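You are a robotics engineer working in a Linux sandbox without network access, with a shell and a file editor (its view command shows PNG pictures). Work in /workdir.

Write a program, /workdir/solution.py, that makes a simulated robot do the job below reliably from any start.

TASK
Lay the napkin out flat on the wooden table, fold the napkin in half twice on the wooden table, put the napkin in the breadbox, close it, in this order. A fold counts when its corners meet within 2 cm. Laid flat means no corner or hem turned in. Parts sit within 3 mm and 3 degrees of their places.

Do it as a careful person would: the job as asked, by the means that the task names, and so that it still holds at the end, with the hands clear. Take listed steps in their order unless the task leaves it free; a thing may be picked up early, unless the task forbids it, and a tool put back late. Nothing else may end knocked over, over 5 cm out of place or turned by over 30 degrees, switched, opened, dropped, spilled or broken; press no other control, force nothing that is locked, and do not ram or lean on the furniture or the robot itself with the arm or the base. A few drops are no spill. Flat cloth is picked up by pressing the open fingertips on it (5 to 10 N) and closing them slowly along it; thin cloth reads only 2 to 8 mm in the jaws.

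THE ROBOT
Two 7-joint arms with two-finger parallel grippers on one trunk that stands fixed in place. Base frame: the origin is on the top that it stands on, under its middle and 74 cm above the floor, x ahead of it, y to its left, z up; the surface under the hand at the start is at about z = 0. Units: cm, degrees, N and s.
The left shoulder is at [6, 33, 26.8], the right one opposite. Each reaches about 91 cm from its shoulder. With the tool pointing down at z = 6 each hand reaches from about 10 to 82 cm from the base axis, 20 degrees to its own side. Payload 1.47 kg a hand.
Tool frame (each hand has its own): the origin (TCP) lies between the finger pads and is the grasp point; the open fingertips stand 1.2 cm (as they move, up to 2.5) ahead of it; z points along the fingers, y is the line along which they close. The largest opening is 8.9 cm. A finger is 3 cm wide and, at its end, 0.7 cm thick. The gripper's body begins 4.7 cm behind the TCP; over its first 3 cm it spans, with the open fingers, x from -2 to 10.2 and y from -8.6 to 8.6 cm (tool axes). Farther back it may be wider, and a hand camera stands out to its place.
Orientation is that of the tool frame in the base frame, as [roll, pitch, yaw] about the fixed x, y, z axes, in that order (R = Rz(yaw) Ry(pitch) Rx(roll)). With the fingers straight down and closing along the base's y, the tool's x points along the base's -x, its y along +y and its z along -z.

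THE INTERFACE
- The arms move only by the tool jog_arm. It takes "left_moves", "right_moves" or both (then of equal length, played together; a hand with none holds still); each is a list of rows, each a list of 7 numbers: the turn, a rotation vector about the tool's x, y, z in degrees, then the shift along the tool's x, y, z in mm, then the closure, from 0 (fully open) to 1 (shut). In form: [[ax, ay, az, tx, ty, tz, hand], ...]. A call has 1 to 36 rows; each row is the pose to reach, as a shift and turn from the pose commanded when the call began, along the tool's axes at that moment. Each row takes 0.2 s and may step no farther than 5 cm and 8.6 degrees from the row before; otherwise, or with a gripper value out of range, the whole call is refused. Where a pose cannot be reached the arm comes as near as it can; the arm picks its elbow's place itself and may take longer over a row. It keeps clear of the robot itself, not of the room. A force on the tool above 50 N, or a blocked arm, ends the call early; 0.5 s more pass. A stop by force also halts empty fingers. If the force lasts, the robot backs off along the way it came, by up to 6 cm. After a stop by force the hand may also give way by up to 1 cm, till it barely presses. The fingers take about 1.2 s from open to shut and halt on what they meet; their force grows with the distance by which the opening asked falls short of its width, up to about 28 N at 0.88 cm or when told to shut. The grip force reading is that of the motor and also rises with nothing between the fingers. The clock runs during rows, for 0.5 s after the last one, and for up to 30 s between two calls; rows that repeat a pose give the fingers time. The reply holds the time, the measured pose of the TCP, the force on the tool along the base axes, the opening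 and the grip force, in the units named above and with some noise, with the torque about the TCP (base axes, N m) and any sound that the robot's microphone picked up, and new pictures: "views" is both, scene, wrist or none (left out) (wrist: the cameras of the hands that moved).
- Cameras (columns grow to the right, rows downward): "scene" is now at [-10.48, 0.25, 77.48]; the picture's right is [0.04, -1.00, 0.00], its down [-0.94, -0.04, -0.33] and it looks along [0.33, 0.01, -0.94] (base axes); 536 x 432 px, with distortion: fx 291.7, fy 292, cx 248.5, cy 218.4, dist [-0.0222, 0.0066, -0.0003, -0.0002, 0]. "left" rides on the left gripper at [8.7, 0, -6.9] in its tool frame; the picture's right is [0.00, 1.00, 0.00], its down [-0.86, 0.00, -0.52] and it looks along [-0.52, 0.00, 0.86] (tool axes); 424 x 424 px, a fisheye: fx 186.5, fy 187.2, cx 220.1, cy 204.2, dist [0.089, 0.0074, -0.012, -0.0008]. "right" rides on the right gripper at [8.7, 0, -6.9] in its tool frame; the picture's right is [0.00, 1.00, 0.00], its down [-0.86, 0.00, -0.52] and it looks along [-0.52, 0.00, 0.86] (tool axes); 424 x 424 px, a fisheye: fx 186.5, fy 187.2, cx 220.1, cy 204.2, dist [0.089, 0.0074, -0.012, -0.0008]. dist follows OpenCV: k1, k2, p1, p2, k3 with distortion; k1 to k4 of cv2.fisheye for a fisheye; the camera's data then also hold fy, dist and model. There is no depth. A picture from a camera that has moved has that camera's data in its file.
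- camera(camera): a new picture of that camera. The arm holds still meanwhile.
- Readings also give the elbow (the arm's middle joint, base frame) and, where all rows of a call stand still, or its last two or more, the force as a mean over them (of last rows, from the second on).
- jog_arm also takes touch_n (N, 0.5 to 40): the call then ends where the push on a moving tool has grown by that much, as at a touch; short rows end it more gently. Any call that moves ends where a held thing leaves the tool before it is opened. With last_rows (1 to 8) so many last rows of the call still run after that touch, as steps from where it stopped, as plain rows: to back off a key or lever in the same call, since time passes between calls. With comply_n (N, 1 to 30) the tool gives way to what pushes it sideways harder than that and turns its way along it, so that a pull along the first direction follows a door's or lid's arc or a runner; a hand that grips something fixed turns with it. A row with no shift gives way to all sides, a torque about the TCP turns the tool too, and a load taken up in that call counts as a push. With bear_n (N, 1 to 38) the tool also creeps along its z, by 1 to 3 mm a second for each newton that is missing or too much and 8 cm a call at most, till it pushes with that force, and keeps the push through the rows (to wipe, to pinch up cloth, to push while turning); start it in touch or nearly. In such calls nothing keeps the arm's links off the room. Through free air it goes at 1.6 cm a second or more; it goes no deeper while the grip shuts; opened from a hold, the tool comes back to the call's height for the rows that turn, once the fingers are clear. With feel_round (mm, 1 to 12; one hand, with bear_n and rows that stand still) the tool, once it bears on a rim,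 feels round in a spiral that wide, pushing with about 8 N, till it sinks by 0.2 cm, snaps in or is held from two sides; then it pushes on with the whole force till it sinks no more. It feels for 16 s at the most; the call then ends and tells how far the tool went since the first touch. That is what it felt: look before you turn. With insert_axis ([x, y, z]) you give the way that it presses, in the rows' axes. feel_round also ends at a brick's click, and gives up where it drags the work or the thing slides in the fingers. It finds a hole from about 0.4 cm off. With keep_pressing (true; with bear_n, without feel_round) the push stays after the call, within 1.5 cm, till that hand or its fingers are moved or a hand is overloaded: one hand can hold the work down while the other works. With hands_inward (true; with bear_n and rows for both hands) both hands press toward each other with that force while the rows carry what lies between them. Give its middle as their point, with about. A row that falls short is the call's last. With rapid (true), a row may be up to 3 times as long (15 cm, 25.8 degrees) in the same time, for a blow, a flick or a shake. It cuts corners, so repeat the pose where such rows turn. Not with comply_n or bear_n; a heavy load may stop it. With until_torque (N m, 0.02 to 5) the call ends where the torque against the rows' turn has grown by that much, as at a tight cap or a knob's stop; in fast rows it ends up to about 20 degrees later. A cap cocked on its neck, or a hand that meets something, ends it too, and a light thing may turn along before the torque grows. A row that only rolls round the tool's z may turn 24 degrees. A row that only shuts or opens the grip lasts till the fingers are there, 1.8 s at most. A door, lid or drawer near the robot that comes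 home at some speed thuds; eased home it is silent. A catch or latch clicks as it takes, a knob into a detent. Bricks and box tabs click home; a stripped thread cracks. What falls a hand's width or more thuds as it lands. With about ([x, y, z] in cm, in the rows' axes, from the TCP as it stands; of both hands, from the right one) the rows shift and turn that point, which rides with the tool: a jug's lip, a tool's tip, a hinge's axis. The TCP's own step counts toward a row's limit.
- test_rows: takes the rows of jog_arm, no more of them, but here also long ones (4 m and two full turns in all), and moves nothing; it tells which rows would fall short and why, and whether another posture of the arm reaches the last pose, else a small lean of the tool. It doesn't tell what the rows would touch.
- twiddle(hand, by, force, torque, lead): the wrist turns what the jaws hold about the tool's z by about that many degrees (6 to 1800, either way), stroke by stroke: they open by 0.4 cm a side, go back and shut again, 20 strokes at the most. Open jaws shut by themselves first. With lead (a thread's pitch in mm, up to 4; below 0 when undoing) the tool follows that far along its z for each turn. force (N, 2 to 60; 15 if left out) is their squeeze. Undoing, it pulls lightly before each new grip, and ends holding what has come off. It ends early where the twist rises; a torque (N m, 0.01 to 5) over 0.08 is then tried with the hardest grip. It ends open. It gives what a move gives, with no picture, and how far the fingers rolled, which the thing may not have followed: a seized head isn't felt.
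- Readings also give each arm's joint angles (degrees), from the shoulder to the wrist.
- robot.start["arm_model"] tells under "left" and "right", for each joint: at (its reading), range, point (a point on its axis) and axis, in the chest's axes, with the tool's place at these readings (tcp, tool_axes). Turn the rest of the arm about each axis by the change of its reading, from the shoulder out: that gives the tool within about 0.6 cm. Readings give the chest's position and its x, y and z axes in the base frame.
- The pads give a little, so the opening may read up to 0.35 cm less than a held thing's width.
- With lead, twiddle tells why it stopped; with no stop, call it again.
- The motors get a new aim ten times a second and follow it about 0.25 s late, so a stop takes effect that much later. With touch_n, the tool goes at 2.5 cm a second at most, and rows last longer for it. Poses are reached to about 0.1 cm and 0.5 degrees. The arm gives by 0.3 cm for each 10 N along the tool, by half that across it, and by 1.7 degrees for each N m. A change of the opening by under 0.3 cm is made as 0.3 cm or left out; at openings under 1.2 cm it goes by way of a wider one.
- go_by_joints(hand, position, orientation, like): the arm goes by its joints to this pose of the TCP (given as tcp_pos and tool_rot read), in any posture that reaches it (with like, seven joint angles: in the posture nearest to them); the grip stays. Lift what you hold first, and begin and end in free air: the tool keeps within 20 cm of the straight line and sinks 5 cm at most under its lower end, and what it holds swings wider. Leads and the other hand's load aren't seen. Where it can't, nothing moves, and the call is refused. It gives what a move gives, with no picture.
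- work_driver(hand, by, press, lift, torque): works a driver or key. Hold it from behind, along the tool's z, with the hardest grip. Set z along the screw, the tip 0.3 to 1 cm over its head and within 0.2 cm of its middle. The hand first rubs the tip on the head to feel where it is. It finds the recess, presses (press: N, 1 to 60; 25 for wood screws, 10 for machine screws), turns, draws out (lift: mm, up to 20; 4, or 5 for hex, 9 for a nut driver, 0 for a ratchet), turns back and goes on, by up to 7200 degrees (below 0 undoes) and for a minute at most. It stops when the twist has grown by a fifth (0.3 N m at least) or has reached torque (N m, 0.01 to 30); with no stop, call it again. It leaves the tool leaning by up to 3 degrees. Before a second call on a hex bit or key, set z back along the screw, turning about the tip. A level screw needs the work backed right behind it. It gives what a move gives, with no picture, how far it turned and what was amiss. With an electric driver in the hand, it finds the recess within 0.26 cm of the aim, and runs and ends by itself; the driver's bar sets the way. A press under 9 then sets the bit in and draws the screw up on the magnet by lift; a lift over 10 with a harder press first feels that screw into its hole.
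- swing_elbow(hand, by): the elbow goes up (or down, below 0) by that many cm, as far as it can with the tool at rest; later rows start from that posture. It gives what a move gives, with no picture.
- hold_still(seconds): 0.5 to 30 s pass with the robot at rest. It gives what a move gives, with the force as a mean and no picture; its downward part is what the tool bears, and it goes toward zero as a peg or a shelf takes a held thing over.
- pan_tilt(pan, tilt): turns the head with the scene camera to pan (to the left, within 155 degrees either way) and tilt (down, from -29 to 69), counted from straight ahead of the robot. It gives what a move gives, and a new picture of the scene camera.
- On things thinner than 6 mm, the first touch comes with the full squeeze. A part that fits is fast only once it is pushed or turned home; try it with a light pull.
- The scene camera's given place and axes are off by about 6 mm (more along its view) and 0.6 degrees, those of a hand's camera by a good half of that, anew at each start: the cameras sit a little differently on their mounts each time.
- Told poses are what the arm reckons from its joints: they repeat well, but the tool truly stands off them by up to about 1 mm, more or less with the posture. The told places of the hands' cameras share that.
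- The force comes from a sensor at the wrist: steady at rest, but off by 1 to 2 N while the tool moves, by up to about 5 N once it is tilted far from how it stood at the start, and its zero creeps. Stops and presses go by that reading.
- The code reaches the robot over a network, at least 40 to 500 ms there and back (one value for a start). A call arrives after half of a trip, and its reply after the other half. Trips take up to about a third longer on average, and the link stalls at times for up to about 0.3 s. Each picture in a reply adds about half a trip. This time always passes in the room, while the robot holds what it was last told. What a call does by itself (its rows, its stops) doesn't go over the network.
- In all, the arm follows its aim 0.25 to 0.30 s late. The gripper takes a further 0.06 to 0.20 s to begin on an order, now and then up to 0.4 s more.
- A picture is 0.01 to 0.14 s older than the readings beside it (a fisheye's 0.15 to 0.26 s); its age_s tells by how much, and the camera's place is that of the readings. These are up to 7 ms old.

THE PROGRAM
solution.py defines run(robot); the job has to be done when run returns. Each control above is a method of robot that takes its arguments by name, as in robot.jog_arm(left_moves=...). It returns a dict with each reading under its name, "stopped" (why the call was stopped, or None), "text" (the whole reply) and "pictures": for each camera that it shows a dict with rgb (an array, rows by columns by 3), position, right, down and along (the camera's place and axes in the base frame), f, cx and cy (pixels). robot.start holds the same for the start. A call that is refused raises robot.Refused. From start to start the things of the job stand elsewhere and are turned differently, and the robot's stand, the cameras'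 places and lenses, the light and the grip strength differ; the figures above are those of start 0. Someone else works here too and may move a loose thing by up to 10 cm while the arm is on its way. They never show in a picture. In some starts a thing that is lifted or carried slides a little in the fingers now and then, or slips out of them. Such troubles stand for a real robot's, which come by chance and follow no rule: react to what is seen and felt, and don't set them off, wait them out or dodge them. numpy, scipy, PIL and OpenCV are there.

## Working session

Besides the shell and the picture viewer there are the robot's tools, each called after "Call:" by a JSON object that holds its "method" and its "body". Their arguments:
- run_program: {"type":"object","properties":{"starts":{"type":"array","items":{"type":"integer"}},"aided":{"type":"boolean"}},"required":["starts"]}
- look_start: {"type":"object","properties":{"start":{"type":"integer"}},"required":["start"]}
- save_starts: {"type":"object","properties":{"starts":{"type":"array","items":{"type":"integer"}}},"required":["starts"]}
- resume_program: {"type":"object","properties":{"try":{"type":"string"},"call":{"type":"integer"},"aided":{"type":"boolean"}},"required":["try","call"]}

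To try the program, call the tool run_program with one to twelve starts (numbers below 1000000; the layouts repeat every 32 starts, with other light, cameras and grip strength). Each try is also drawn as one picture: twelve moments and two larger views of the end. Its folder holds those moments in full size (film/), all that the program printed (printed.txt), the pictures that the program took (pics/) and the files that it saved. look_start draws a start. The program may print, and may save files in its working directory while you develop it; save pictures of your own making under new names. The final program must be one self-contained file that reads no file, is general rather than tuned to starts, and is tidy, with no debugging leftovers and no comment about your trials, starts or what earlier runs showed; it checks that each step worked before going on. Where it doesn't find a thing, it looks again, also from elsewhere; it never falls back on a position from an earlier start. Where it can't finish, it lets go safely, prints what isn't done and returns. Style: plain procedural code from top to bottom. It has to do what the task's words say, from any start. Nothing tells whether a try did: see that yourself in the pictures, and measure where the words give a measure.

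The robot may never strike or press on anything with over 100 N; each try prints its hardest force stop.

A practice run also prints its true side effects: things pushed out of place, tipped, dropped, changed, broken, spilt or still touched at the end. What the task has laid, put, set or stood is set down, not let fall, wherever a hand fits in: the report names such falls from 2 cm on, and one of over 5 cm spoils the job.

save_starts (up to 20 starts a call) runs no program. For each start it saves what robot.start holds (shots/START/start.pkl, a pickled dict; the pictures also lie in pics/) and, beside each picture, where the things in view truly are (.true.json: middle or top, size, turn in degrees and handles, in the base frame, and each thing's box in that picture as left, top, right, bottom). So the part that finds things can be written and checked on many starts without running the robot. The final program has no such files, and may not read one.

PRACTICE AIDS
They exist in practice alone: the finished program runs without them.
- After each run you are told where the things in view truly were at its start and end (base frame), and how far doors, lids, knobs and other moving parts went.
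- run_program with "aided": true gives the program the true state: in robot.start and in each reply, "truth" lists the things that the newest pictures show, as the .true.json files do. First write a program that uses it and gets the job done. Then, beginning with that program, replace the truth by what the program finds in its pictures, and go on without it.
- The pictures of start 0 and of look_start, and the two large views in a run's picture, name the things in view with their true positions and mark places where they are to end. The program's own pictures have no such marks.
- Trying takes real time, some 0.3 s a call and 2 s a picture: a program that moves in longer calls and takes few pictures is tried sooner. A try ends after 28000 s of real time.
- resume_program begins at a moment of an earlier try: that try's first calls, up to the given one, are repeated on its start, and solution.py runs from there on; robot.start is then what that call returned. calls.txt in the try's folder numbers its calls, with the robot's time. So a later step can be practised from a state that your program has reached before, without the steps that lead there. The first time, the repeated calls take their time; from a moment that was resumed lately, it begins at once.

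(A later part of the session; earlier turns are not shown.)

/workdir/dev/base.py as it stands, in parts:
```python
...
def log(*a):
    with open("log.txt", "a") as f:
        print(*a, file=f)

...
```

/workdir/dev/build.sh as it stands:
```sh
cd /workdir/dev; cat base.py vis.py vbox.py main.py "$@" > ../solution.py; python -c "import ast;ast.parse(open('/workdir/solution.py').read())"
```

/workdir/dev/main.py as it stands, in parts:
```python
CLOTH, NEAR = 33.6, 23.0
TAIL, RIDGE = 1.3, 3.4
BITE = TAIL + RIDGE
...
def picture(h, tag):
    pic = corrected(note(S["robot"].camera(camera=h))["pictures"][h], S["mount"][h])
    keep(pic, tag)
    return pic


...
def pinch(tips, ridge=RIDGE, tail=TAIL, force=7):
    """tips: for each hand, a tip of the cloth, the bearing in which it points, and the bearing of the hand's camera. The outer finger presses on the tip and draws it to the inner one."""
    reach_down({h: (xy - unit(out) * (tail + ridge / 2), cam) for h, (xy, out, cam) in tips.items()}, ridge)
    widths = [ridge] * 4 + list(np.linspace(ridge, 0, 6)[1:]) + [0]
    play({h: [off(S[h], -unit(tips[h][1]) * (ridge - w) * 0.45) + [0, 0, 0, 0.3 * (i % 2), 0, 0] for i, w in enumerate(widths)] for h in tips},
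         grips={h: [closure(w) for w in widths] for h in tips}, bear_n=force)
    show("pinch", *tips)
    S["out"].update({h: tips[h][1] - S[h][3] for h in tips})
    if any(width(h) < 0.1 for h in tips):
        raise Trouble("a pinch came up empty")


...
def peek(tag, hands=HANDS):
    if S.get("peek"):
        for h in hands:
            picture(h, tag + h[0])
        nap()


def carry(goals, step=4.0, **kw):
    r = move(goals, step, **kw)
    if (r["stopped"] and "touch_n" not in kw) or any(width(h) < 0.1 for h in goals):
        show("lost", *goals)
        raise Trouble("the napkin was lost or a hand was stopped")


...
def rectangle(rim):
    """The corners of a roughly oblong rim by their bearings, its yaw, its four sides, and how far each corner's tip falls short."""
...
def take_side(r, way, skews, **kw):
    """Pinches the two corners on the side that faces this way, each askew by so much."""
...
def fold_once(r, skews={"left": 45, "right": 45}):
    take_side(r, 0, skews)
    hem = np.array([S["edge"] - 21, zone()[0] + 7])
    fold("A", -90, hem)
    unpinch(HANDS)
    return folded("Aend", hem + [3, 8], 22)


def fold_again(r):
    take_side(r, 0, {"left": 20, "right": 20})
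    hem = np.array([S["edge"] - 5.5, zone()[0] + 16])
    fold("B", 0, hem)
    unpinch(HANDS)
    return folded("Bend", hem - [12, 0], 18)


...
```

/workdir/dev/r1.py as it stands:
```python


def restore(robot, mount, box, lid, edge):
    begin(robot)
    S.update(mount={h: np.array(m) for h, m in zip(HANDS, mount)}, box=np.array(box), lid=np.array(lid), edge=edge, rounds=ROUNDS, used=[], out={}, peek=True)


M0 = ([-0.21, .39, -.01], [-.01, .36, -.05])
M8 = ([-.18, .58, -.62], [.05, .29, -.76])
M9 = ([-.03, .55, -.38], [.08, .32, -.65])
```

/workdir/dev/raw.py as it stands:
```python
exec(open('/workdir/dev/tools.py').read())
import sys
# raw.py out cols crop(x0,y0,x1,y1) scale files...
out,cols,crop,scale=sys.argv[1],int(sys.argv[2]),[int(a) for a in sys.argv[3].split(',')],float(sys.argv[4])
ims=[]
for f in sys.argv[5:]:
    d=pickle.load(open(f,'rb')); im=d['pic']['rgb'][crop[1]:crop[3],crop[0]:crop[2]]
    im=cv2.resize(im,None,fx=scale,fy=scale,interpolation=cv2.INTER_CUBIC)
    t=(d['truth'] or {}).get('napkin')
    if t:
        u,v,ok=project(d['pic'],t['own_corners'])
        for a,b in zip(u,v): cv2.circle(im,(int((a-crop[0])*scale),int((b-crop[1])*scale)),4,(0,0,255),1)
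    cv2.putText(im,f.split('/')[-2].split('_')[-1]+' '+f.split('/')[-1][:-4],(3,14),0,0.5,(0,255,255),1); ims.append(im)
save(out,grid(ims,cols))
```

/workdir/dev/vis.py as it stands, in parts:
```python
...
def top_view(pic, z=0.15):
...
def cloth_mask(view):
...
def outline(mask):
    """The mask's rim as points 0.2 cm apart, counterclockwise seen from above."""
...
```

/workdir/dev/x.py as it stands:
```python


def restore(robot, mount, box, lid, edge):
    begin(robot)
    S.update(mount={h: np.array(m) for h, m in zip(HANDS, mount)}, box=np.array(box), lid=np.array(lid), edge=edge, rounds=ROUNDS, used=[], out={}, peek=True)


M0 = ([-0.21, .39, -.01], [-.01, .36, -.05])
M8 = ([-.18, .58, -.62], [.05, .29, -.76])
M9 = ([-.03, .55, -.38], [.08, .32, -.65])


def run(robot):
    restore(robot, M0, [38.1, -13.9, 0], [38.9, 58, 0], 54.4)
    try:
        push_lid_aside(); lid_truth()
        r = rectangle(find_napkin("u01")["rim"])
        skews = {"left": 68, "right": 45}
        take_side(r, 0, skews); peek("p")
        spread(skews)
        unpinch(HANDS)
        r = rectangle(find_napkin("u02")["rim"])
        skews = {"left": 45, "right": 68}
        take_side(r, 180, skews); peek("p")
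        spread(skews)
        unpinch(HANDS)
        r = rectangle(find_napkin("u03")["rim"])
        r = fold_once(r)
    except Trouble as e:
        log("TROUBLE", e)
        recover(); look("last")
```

View /tmp/a.png

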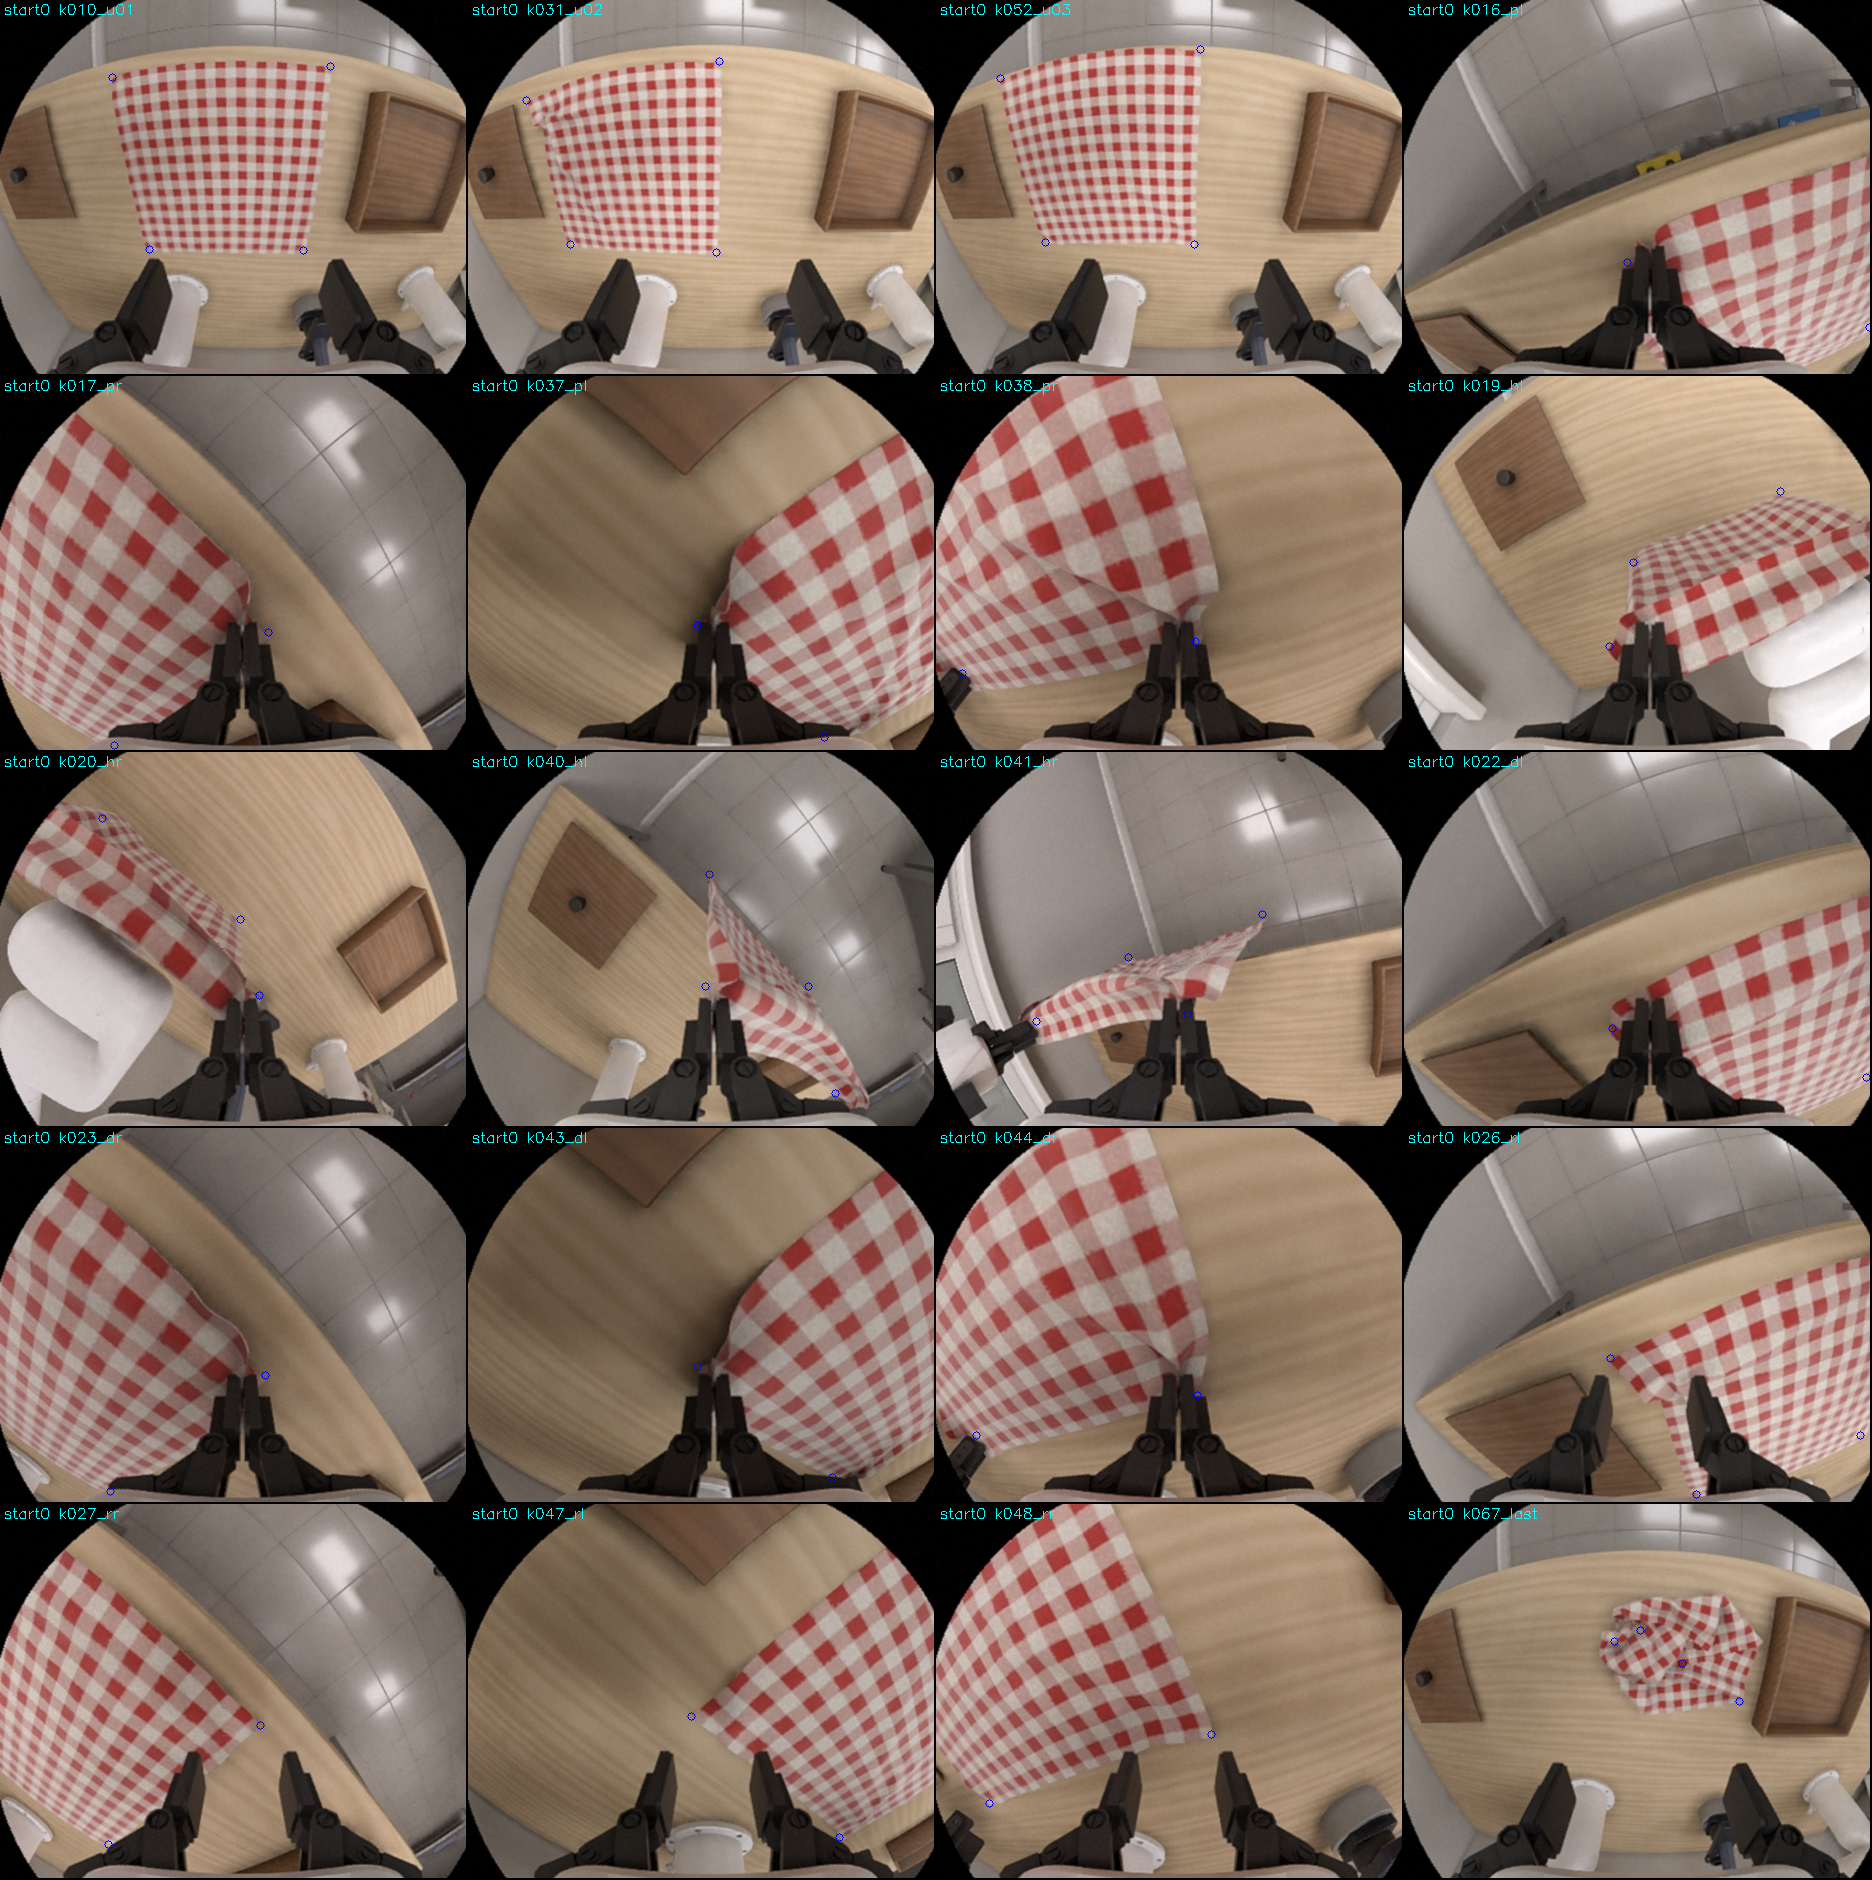

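```bash
cd /workdir/dev; python3 - <<'EOF'
s=open('main.py').read()
s=s.replace('''    take_side(r, 0, skews)
    hem''','''    take_side(r, 0, skews); peek("Ap")
    hem''').replace('''    take_side(r, 0, {"left": 20, "right": 20})
''','''    take_side(r, 0, {"left": 20, "right": 20}); peek("Bp")
''')
open('main.py','w').write(s)
EOF
cat r1.py > x.py; cat >> x.py <<'EOF'


def run(robot):
    restore(robot, M0, [38.1, -13.9, 0], [39.3, 66.8, 0], 54.4)
    try:
        r = rectangle(outline(cloth_mask(top_view(picture("left", "u03"), 0.4))))
        r = fold_once(r)
        r = fold_again(r)
    except Trouble as e:
        log("TROUBLE", e)
EOF
sh build.sh x.py; sed -n '50,60p' ../runs/031_start0/calls.txt | cut -c1-200
```

```text
50 132.6 s jog_arm
51 136.1 s jog_arm
52 138.0 s jog_arm
53 141.9 s jog_arm
54 144.3 s jog_arm
55 145.5 s jog_arm
56 146.7 s jog_arm
57 147.0 s camera
58 149.4 s jog_arm
59 150.4 s jog_arm
60 152.9 s jog_arm
```

```bash
cd /workdir; sed -n '112,126p' runs/031_start0/calls.txt | cut -c1-200; cat runs/031_start0/printed.txt | head
```

```text
112 251.5 s camera
113 251.9 s camera
114 253.2 s jog_arm
115 256.4 s jog_arm
116 259.6 s jog_arm
117 259.9 s camera
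118 263.1 s jog_arm
119 266.4 s jog_arm
120 267.5 s jog_arm
121 270.1 s jog_arm
122 272.9 s jog_arm
123 280.0 s jog_arm
124 281.7 s jog_arm
125 282.9 s jog_arm
126 287.3 s jog_arm
```

Call:
{"method": "resume_program", "body": {"try": "031_start0", "call": 117, "aided": true}}

```text
start 0: the program ran to its end; ended at 289 s after 12 calls; force stops 0; side effects: napkin is still touched; picture: runs/032_start0/film.png
truly, at the start (base frame, cm): napkin middle [7.6, 58.5, 1.8], its own corners [[5.6, 62.8, 0.1], [13.8, 66.0, 1.2], [14.9, 55.0, 0.4], [-1.5, 51.3, 0.1]], 27% lying open; wooden table top [15.3, 16.0, 0.0], turned -90.0 degrees; breadbox inside top [38.3, -14.0, 0.6], turned 90.0 degrees; breadbox lid middle [39.3, 58.0, 2.1], turned 90.0 degrees; breadbox middle [38.3, -14.0, 2.5], turned 90.0 degrees
truly, at the end (base frame, cm): napkin middle [33.4, 20.0, 3.5], its own corners [[16.0, 5.8, 0.3], [19.0, 25.6, 10.9], [47.9, 24.5, 12.2], [49.6, 4.8, 0.1]], 66% lying open; wooden table top [15.3, 16.0, 0.0], turned -90.0 degrees; breadbox inside top [38.3, -14.0, 0.6], turned 90.0 degrees; breadbox lid middle [39.3, 66.8, 2.1], turned 90.0 degrees; breadbox middle [38.3, -14.0, 2.5], turned 90.0 degrees
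```

```bash
cd /workdir; cut -c1-220 runs/032_start0/log.txt; python3 dev/raw.py /tmp/a.png 5 0,0,424,340 0.9 runs/032_start0/k*.pkl
```

```text
   rect {45: [54.0, 49.5], 135: [20.2, 49.1], -135: [20.9, 15.4], -45: [54.2, 15.7]} yaw 1 sides [33.8 33.8 33.3 33.8] short [ 0.2  0.3 -0.5  0.3] area 1132 dent 0.4
[pinch] call=6 t=275.2 real=-0
     left [ 51.1  46.3   2.6 -44.4  -0.3  -0.1] force=[1.0, 1.0, 5.6] grip_width=0.17 joint angles=[5.8, 21.6, -21.7, 128.6, 14.8, 31.8, -71.5]
     right [51.2 18.8  2.6 45.7 -0.6 -0.2] force=[0.4, -1.5, 6.9] grip_width=0.2 joint angles=[39.1, 58.8, 17.1, 63.0, -17.3, 59.9, 11.2]
     napkin [[20.6, 15.6, 0.1], [52.6, 17.8, 0.3], [52.4, 47.7, 0.0], [20.7, 49.2, 0.2]] 0.94 1.5 apart [29.9 31.7 32.1 33.6 44.8 45.2]
[hang] call=9 t=283.4 real=43
     left [  47.     1.1   35.6 -134.4    0.3    0.5] force=[-0.4, -0.4, -1.0] grip_width=0.11 joint angles=[35.8, 8.7, 2.1, 85.2, 0.3, 86.0, -96.5]
     right [ 19.8   1.   35.7 -44.1   0.5   0.2] force=[0.0, -0.1, -0.4] grip_width=0.2 joint angles=[38.8, -23.1, 22.6, 116.4, 9.1, 85.7, 103.1]
     napkin [[15.9, 2.3, 3.6], [19.0, -0.1, 32.1], [47.8, -1.3, 33.0], [49.7, 1.1, 3.1]] 0.17 34.4 apart [28.8 28.8 30.1 33.8 42.2 43.5]
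[lost] call=12 t=289.0 real=74
     left [  47.2   26.8   14.7 -134.9   -0.1   -0.4] force=[-0.3, 0.2, -0.9] grip_width=0.08 joint angles=[20.8, -3.9, -11.9, 135.6, -1.7, 48.2, -124.8]
     right [ 19.8  26.6  14.5 -44.4   0.   -0.6] force=[0.0, -0.2, -0.1] grip_width=0.2 joint angles=[53.7, 34.9, 30.3, 87.5, -18.9, 62.2, 132.6]
TROUBLE the napkin was lost or a hand was stopped
```

View /tmp/a.png

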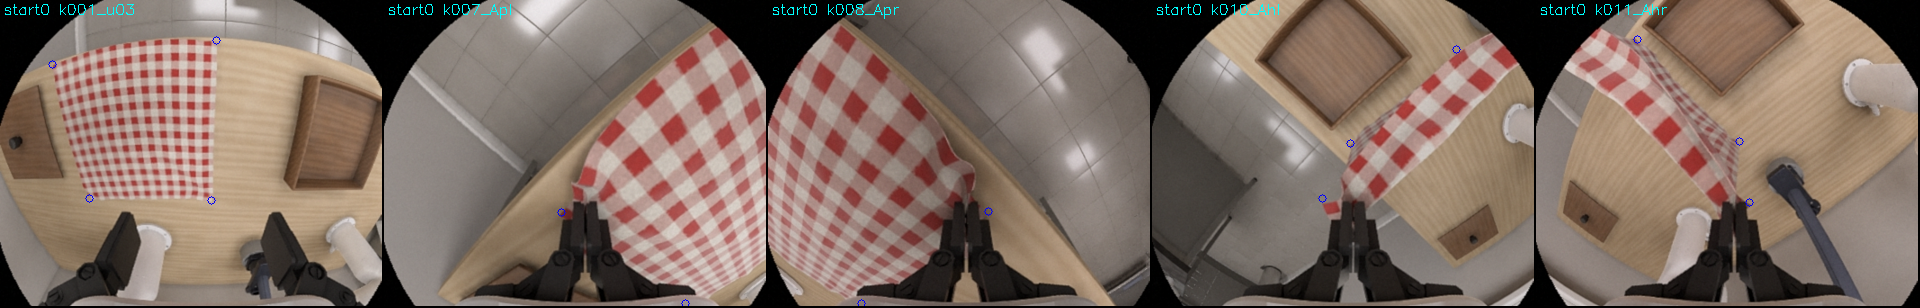

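```bash
cd /workdir/dev; sed -i 's/^TAIL, RIDGE = 1.3, 3.4/TAIL, RIDGE = 1.3, 4.6/; s/ or any(width(h) < 0.1 for h in goals):/ or any(width(h) < 0.05 for h in goals):/' main.py; sed -i 's/np.linspace(ridge, 0, 6)/np.linspace(ridge, 0, 7)/' main.py; sh build.sh x.py
```

```text
(no output)
```

Call:
{"method": "resume_program", "body": {"try": "031_start0", "call": 117, "aided": true}}

```text
start 0: the program ran to its end; ended at 360 s after 55 calls; force stops 0; side effects: none; picture: runs/033_start0/film.png
truly, at the start (base frame, cm): napkin middle [7.6, 58.5, 1.8], its own corners [[5.6, 62.8, 0.1], [13.8, 66.0, 1.2], [14.9, 55.0, 0.4], [-1.5, 51.3, 0.1]], 27% lying open; wooden table top [15.3, 16.0, 0.0], turned -90.0 degrees; breadbox inside top [38.3, -14.0, 0.6], turned 90.0 degrees; breadbox lid middle [39.3, 58.0, 2.1], turned 90.0 degrees; breadbox middle [38.3, -14.0, 2.5], turned 90.0 degrees
truly, at the end (base frame, cm): napkin middle [42.4, 16.2, 1.0], its own corners [[49.6, 3.7, 0.1], [50.4, 16.8, 0.1], [37.7, 9.7, 0.6], [48.2, 9.1, 0.5]], 28% lying open; wooden table top [15.3, 16.0, 0.0], turned -90.0 degrees; breadbox inside top [38.3, -14.0, 0.6], turned 90.0 degrees; breadbox lid middle [39.3, 66.8, 2.1], turned 90.0 degrees; breadbox middle [38.3, -14.0, 2.5], turned 90.0 degrees
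```

```bash
cd /workdir; cut -c1-220 runs/033_start0/log.txt; python3 dev/raw.py /tmp/a.png 5 0,0,424,340 0.9 runs/033_start0/k*.pkl
```

```text
   rect {45: [53.9, 49.5], 135: [20.1, 49.1], -135: [20.9, 15.4], -45: [54.2, 15.7]} yaw 1 sides [33.8 33.7 33.3 33.8] short [ 0.2  0.3 -0.5  0.3] area 1134 dent 0.4
[pinch] call=6 t=274.9 real=-0
     left [ 50.3  45.6   2.6 -43.9  -0.5  -0.4] force=[0.7, 1.0, 7.5] grip_width=0.28 joint angles=[7.2, 20.2, -22.2, 130.8, 14.5, 30.6, -70.3]
     right [50.4 19.6  2.6 45.7 -0.1 -0.1] force=[1.2, -1.6, 6.8] grip_width=0.25 joint angles=[40.0, 59.4, 17.3, 61.9, -17.1, 60.8, 11.9]
     napkin [[20.5, 15.7, 0.4], [51.7, 18.6, 0.6], [52.0, 47.1, 0.0], [20.7, 49.3, 0.2]] 0.92 2.0 apart [28.5 31.3 31.4 33.6 43.6 44.5]
[hang] call=9 t=283.2 real=44
     left [  46.     1.1   35.8 -134.3    0.6    0.4] force=[-0.4, -0.2, -1.0] grip_width=0.17 joint angles=[36.8, 7.3, 1.6, 86.8, 0.5, 86.1, -95.9]
     right [ 20.3   1.2  35.6 -44.4   0.4   0.3] force=[0.1, -0.2, -0.3] grip_width=0.25 joint angles=[39.7, -22.1, 21.7, 115.8, 8.2, 85.4, 103.7]
     napkin [[17.1, 2.4, 3.8], [19.6, 0.0, 32.0], [47.7, 0.9, 30.7], [50.8, 1.3, 5.4]] 0.17 34.2 apart [25.5 28.1 28.4 33.8 40.8 41. ]
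[back] call=12 t=288.8 real=75
     left [  46.3   26.7   14.5 -133.7   -0.1   -0.3] force=[-0.2, -0.2, -0.5] grip_width=0.17 joint angles=[22.0, -5.4, -12.9, 137.4, -2.0, 47.8, -123.2]
     right [ 20.5  26.6  14.5 -44.4   0.1  -0.5] force=[0.0, -0.1, -0.2] grip_width=0.25 joint angles=[54.3, 34.9, 28.7, 86.9, -17.9, 62.4, 131.3]
   target left [50.5  5.1] [51.2  7.8]
   target right [16.4  5.1] [17.2  7.4]
     napkin [[17.4, 6.6, 0.2], [19.8, 25.4, 10.9], [48.1, 26.6, 9.6], [51.2, 7.8, 0.1]] 0.6 13.1 apart [21.3 21.8 28.4 33.8 37.6 37.8]
   target left [51.2  7.8] [51.4  7.8]
   target right [17.2  7.4] [17.2  7.4]
     napkin [[17.4, 6.7, 0.2], [20.6, 15.2, 5.4], [48.8, 16.6, 4.1], [51.2, 7.8, 0.1]] 0.5 7.7 apart [10.  10.5 28.3 31.9 33.2 33.8]
[down] call=18 t=294.8 real=113
     left [  47.2   11.8    3.6 -133.1    0.1    0.2] force=[-0.2, 0.2, 0.7] grip_width=0.17 joint angles=[35.3, 17.8, -7.9, 130.1, 5.0, 32.3, -109.6]
     right [ 21.4  11.5   3.6 -43.5  -0.1  -0.1] force=[0.1, -0.2, -0.2] grip_width=0.25 joint angles=[43.5, 21.0, 27.1, 128.1, -17.0, 34.0, 126.7]
     napkin [[17.4, 6.5, 0.2], [20.8, 10.2, 0.2], [49.5, 11.7, 0.3], [51.1, 7.6, 0.1]] 0.49 2.5 apart [ 4.4  5.  28.7 30.4 32.5 33.7]
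[unpinched] call=21 t=299.3 real=152
     left [  49.1    9.9    3.3 -133.1    0.1   -0.1] force=[-0.7, -0.2, -0.2] grip_width=5.77 joint angles=[35.4, 22.0, -7.3, 124.1, 4.8, 34.4, -108.4]
     right [ 19.4   9.5   3.3 -43.8  -0.1  -0.1] force=[0.2, -0.3, -0.3] grip_width=5.8 joint angles=[43.6, 17.8, 27.9, 133.7, -16.0, 31.3, 128.0]
     napkin [[17.3, 6.6, 0.2], [20.9, 10.1, 0.1], [50.4, 11.3, 0.5], [51.1, 7.6, 0.1]] 0.49 2.2 apart [ 3.8  5.  29.5 30.3 33.4 33.8]
[Aend] call=28 t=311.7 real=181
     napkin [[17.3, 6.6, 0.2], [20.9, 10.1, 0.1], [50.4, 11.3, 0.5], [51.1, 7.6, 0.1]] 0.49 2.2 apart [ 3.8  5.  29.5 30.3 33.4 33.8]
   rect {45: [50.8, 24.6], 135: [16.6, 23.9], -135: [17.1, 7.1], -45: [51.2, 7.8]} yaw 2 sides [34.2 16.7 34.1 16.8] short [ 0.2 -0.3 -0.2  0.3] area 579 dent 0.4
[pinch] call=33 t=325.4 real=226
     left [ 45.9  22.4   2.8 111.9  -3.6   7.5] force=[0.5, 0.8, 5.7] grip_width=0.39 joint angles=[14.8, 10.2, -0.5, 145.0, 18.9, 20.4, 108.7]
     right [  46.1    9.6    2.6 -108.    -0.6   -0.3] force=[1.5, 0.4, 6.1] grip_width=0.28 joint angles=[36.1, 37.5, 12.2, 100.3, -11.2, 42.7, 162.1]
     napkin [[17.7, 6.6, 0.3], [21.3, 10.1, 0.1], [50.2, 12.3, 1.4], [47.2, 8.6, 0.0]] 0.47 2.8 apart [ 5.   5.  25.9 29.  29.6 33. ]
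[hang] call=36 t=331.4 real=286
     left [ 52.8  20.4  35.5 110.6  -2.7   8.6] force=[-0.5, 0.0, -0.8] grip_width=0.2 joint angles=[11.1, -2.5, 0.3, 100.3, 8.1, 78.0, 120.5]
     right [  52.9    7.8   35.5 -109.5   -5.6   -5. ] force=[0.0, -0.2, -0.4] grip_width=0.25 joint angles=[33.0, 25.5, 11.8, 64.6, -5.3, 82.8, 153.2]
     napkin [[52.2, 5.0, 4.3], [54.5, 17.3, 1.3], [53.7, 8.3, 28.2], [53.7, 7.1, 31.9]] 0.1 34.2 apart [ 3.9 12.9 24.2 27.7 28.4 32.3]
[back] call=39 t=337.1 real=331
     left [ 27.5  20.3  14.6 111.   -3.3   8.1] force=[-0.1, 0.1, -0.6] grip_width=0.2 joint angles=[20.2, -48.7, 7.0, 170.9, 14.2, 52.0, 127.9]
     right [  27.3    7.7   14.5 -103.5   -0.1   -0.2] force=[0.0, -0.1, -0.2] grip_width=0.25 joint angles=[42.8, 4.3, 19.8, 126.8, -2.0, 49.1, 167.4]
   target left [48.9 22.5] None
   target right [48.9  5.8] [50.2  4.7]
     napkin [[49.7, 4.0, 0.1], [50.3, 17.1, 0.1], [24.6, 7.9, 3.7], [27.9, 6.8, 10.9]] 0.4 13.2 apart [ 8.  13.1 24.5 25.7 26.9 27.5]
   target left [50.2 21.3] [52.2 25. ]
   target right [50.2  4.7] [50.2  4.6]
     napkin [[49.7, 4.0, 0.1], [50.3, 17.0, 0.1], [33.2, 7.6, 0.4], [40.4, 5.6, 5.4]] 0.32 7.4 apart [ 9.  10.8 13.  16.  16.9 19.5]
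[down] call=45 t=344.4 real=392
     left [ 46.6  20.9   3.6 103.8  -2.1   9. ] force=[-0.2, 0.1, -0.6] grip_width=0.17 joint angles=[13.8, 10.7, 1.3, 141.9, 19.5, 24.3, 101.2]
     right [  45.1    8.5    3.6 -116.2   -0.4    0.2] force=[0.3, -0.1, -0.1] grip_width=0.25 joint angles=[36.9, 34.2, 11.0, 103.8, -9.6, 42.9, 169.3]
     napkin [[49.7, 3.8, 0.1], [50.4, 16.9, 0.1], [37.7, 9.5, 1.1], [46.0, 7.7, 0.1]] 0.27 6.0 apart [ 5.4  8.6 10.2 13.1 13.3 14.7]
[unpinched] call=48 t=348.8 real=429
     left [ 49.4  21.3   2.5 103.7  -1.8   8.9] force=[-1.8, -0.6, 3.3] grip_width=5.85 joint angles=[12.8, 16.2, 0.7, 136.1, 19.3, 25.1, 99.7]
     right [  47.6    7.3    3.2 -116.3   -0.3    0.1] force=[0.2, -0.2, -0.4] grip_width=5.8 joint angles=[35.1, 35.9, 10.3, 101.5, -9.1, 43.4, 166.4]
     napkin [[49.6, 3.7, 0.1], [50.4, 16.8, 0.1], [37.7, 9.7, 0.6], [48.2, 9.1, 0.5]] 0.28 5.7 apart [ 5.6  8.  10.5 13.1 13.3 14.6]
[Bend] call=55 t=358.9 real=454
     napkin [[49.6, 3.7, 0.1], [50.4, 16.8, 0.1], [37.7, 9.7, 0.6], [48.2, 9.1, 0.5]] 0.28 5.7 apart [ 5.6  8.  10.5 13.1 13.3 14.6]
   rect {45: [52.6, 24.5], 135: [31.7, 28.8], -135: [31.9, 6.9], -45: [49.6, 4.0]} yaw -9 sides [21.4 21.9 17.9 20.7] short [0.3 5.4 2.4 0. ] area 341 dent 3.4
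```

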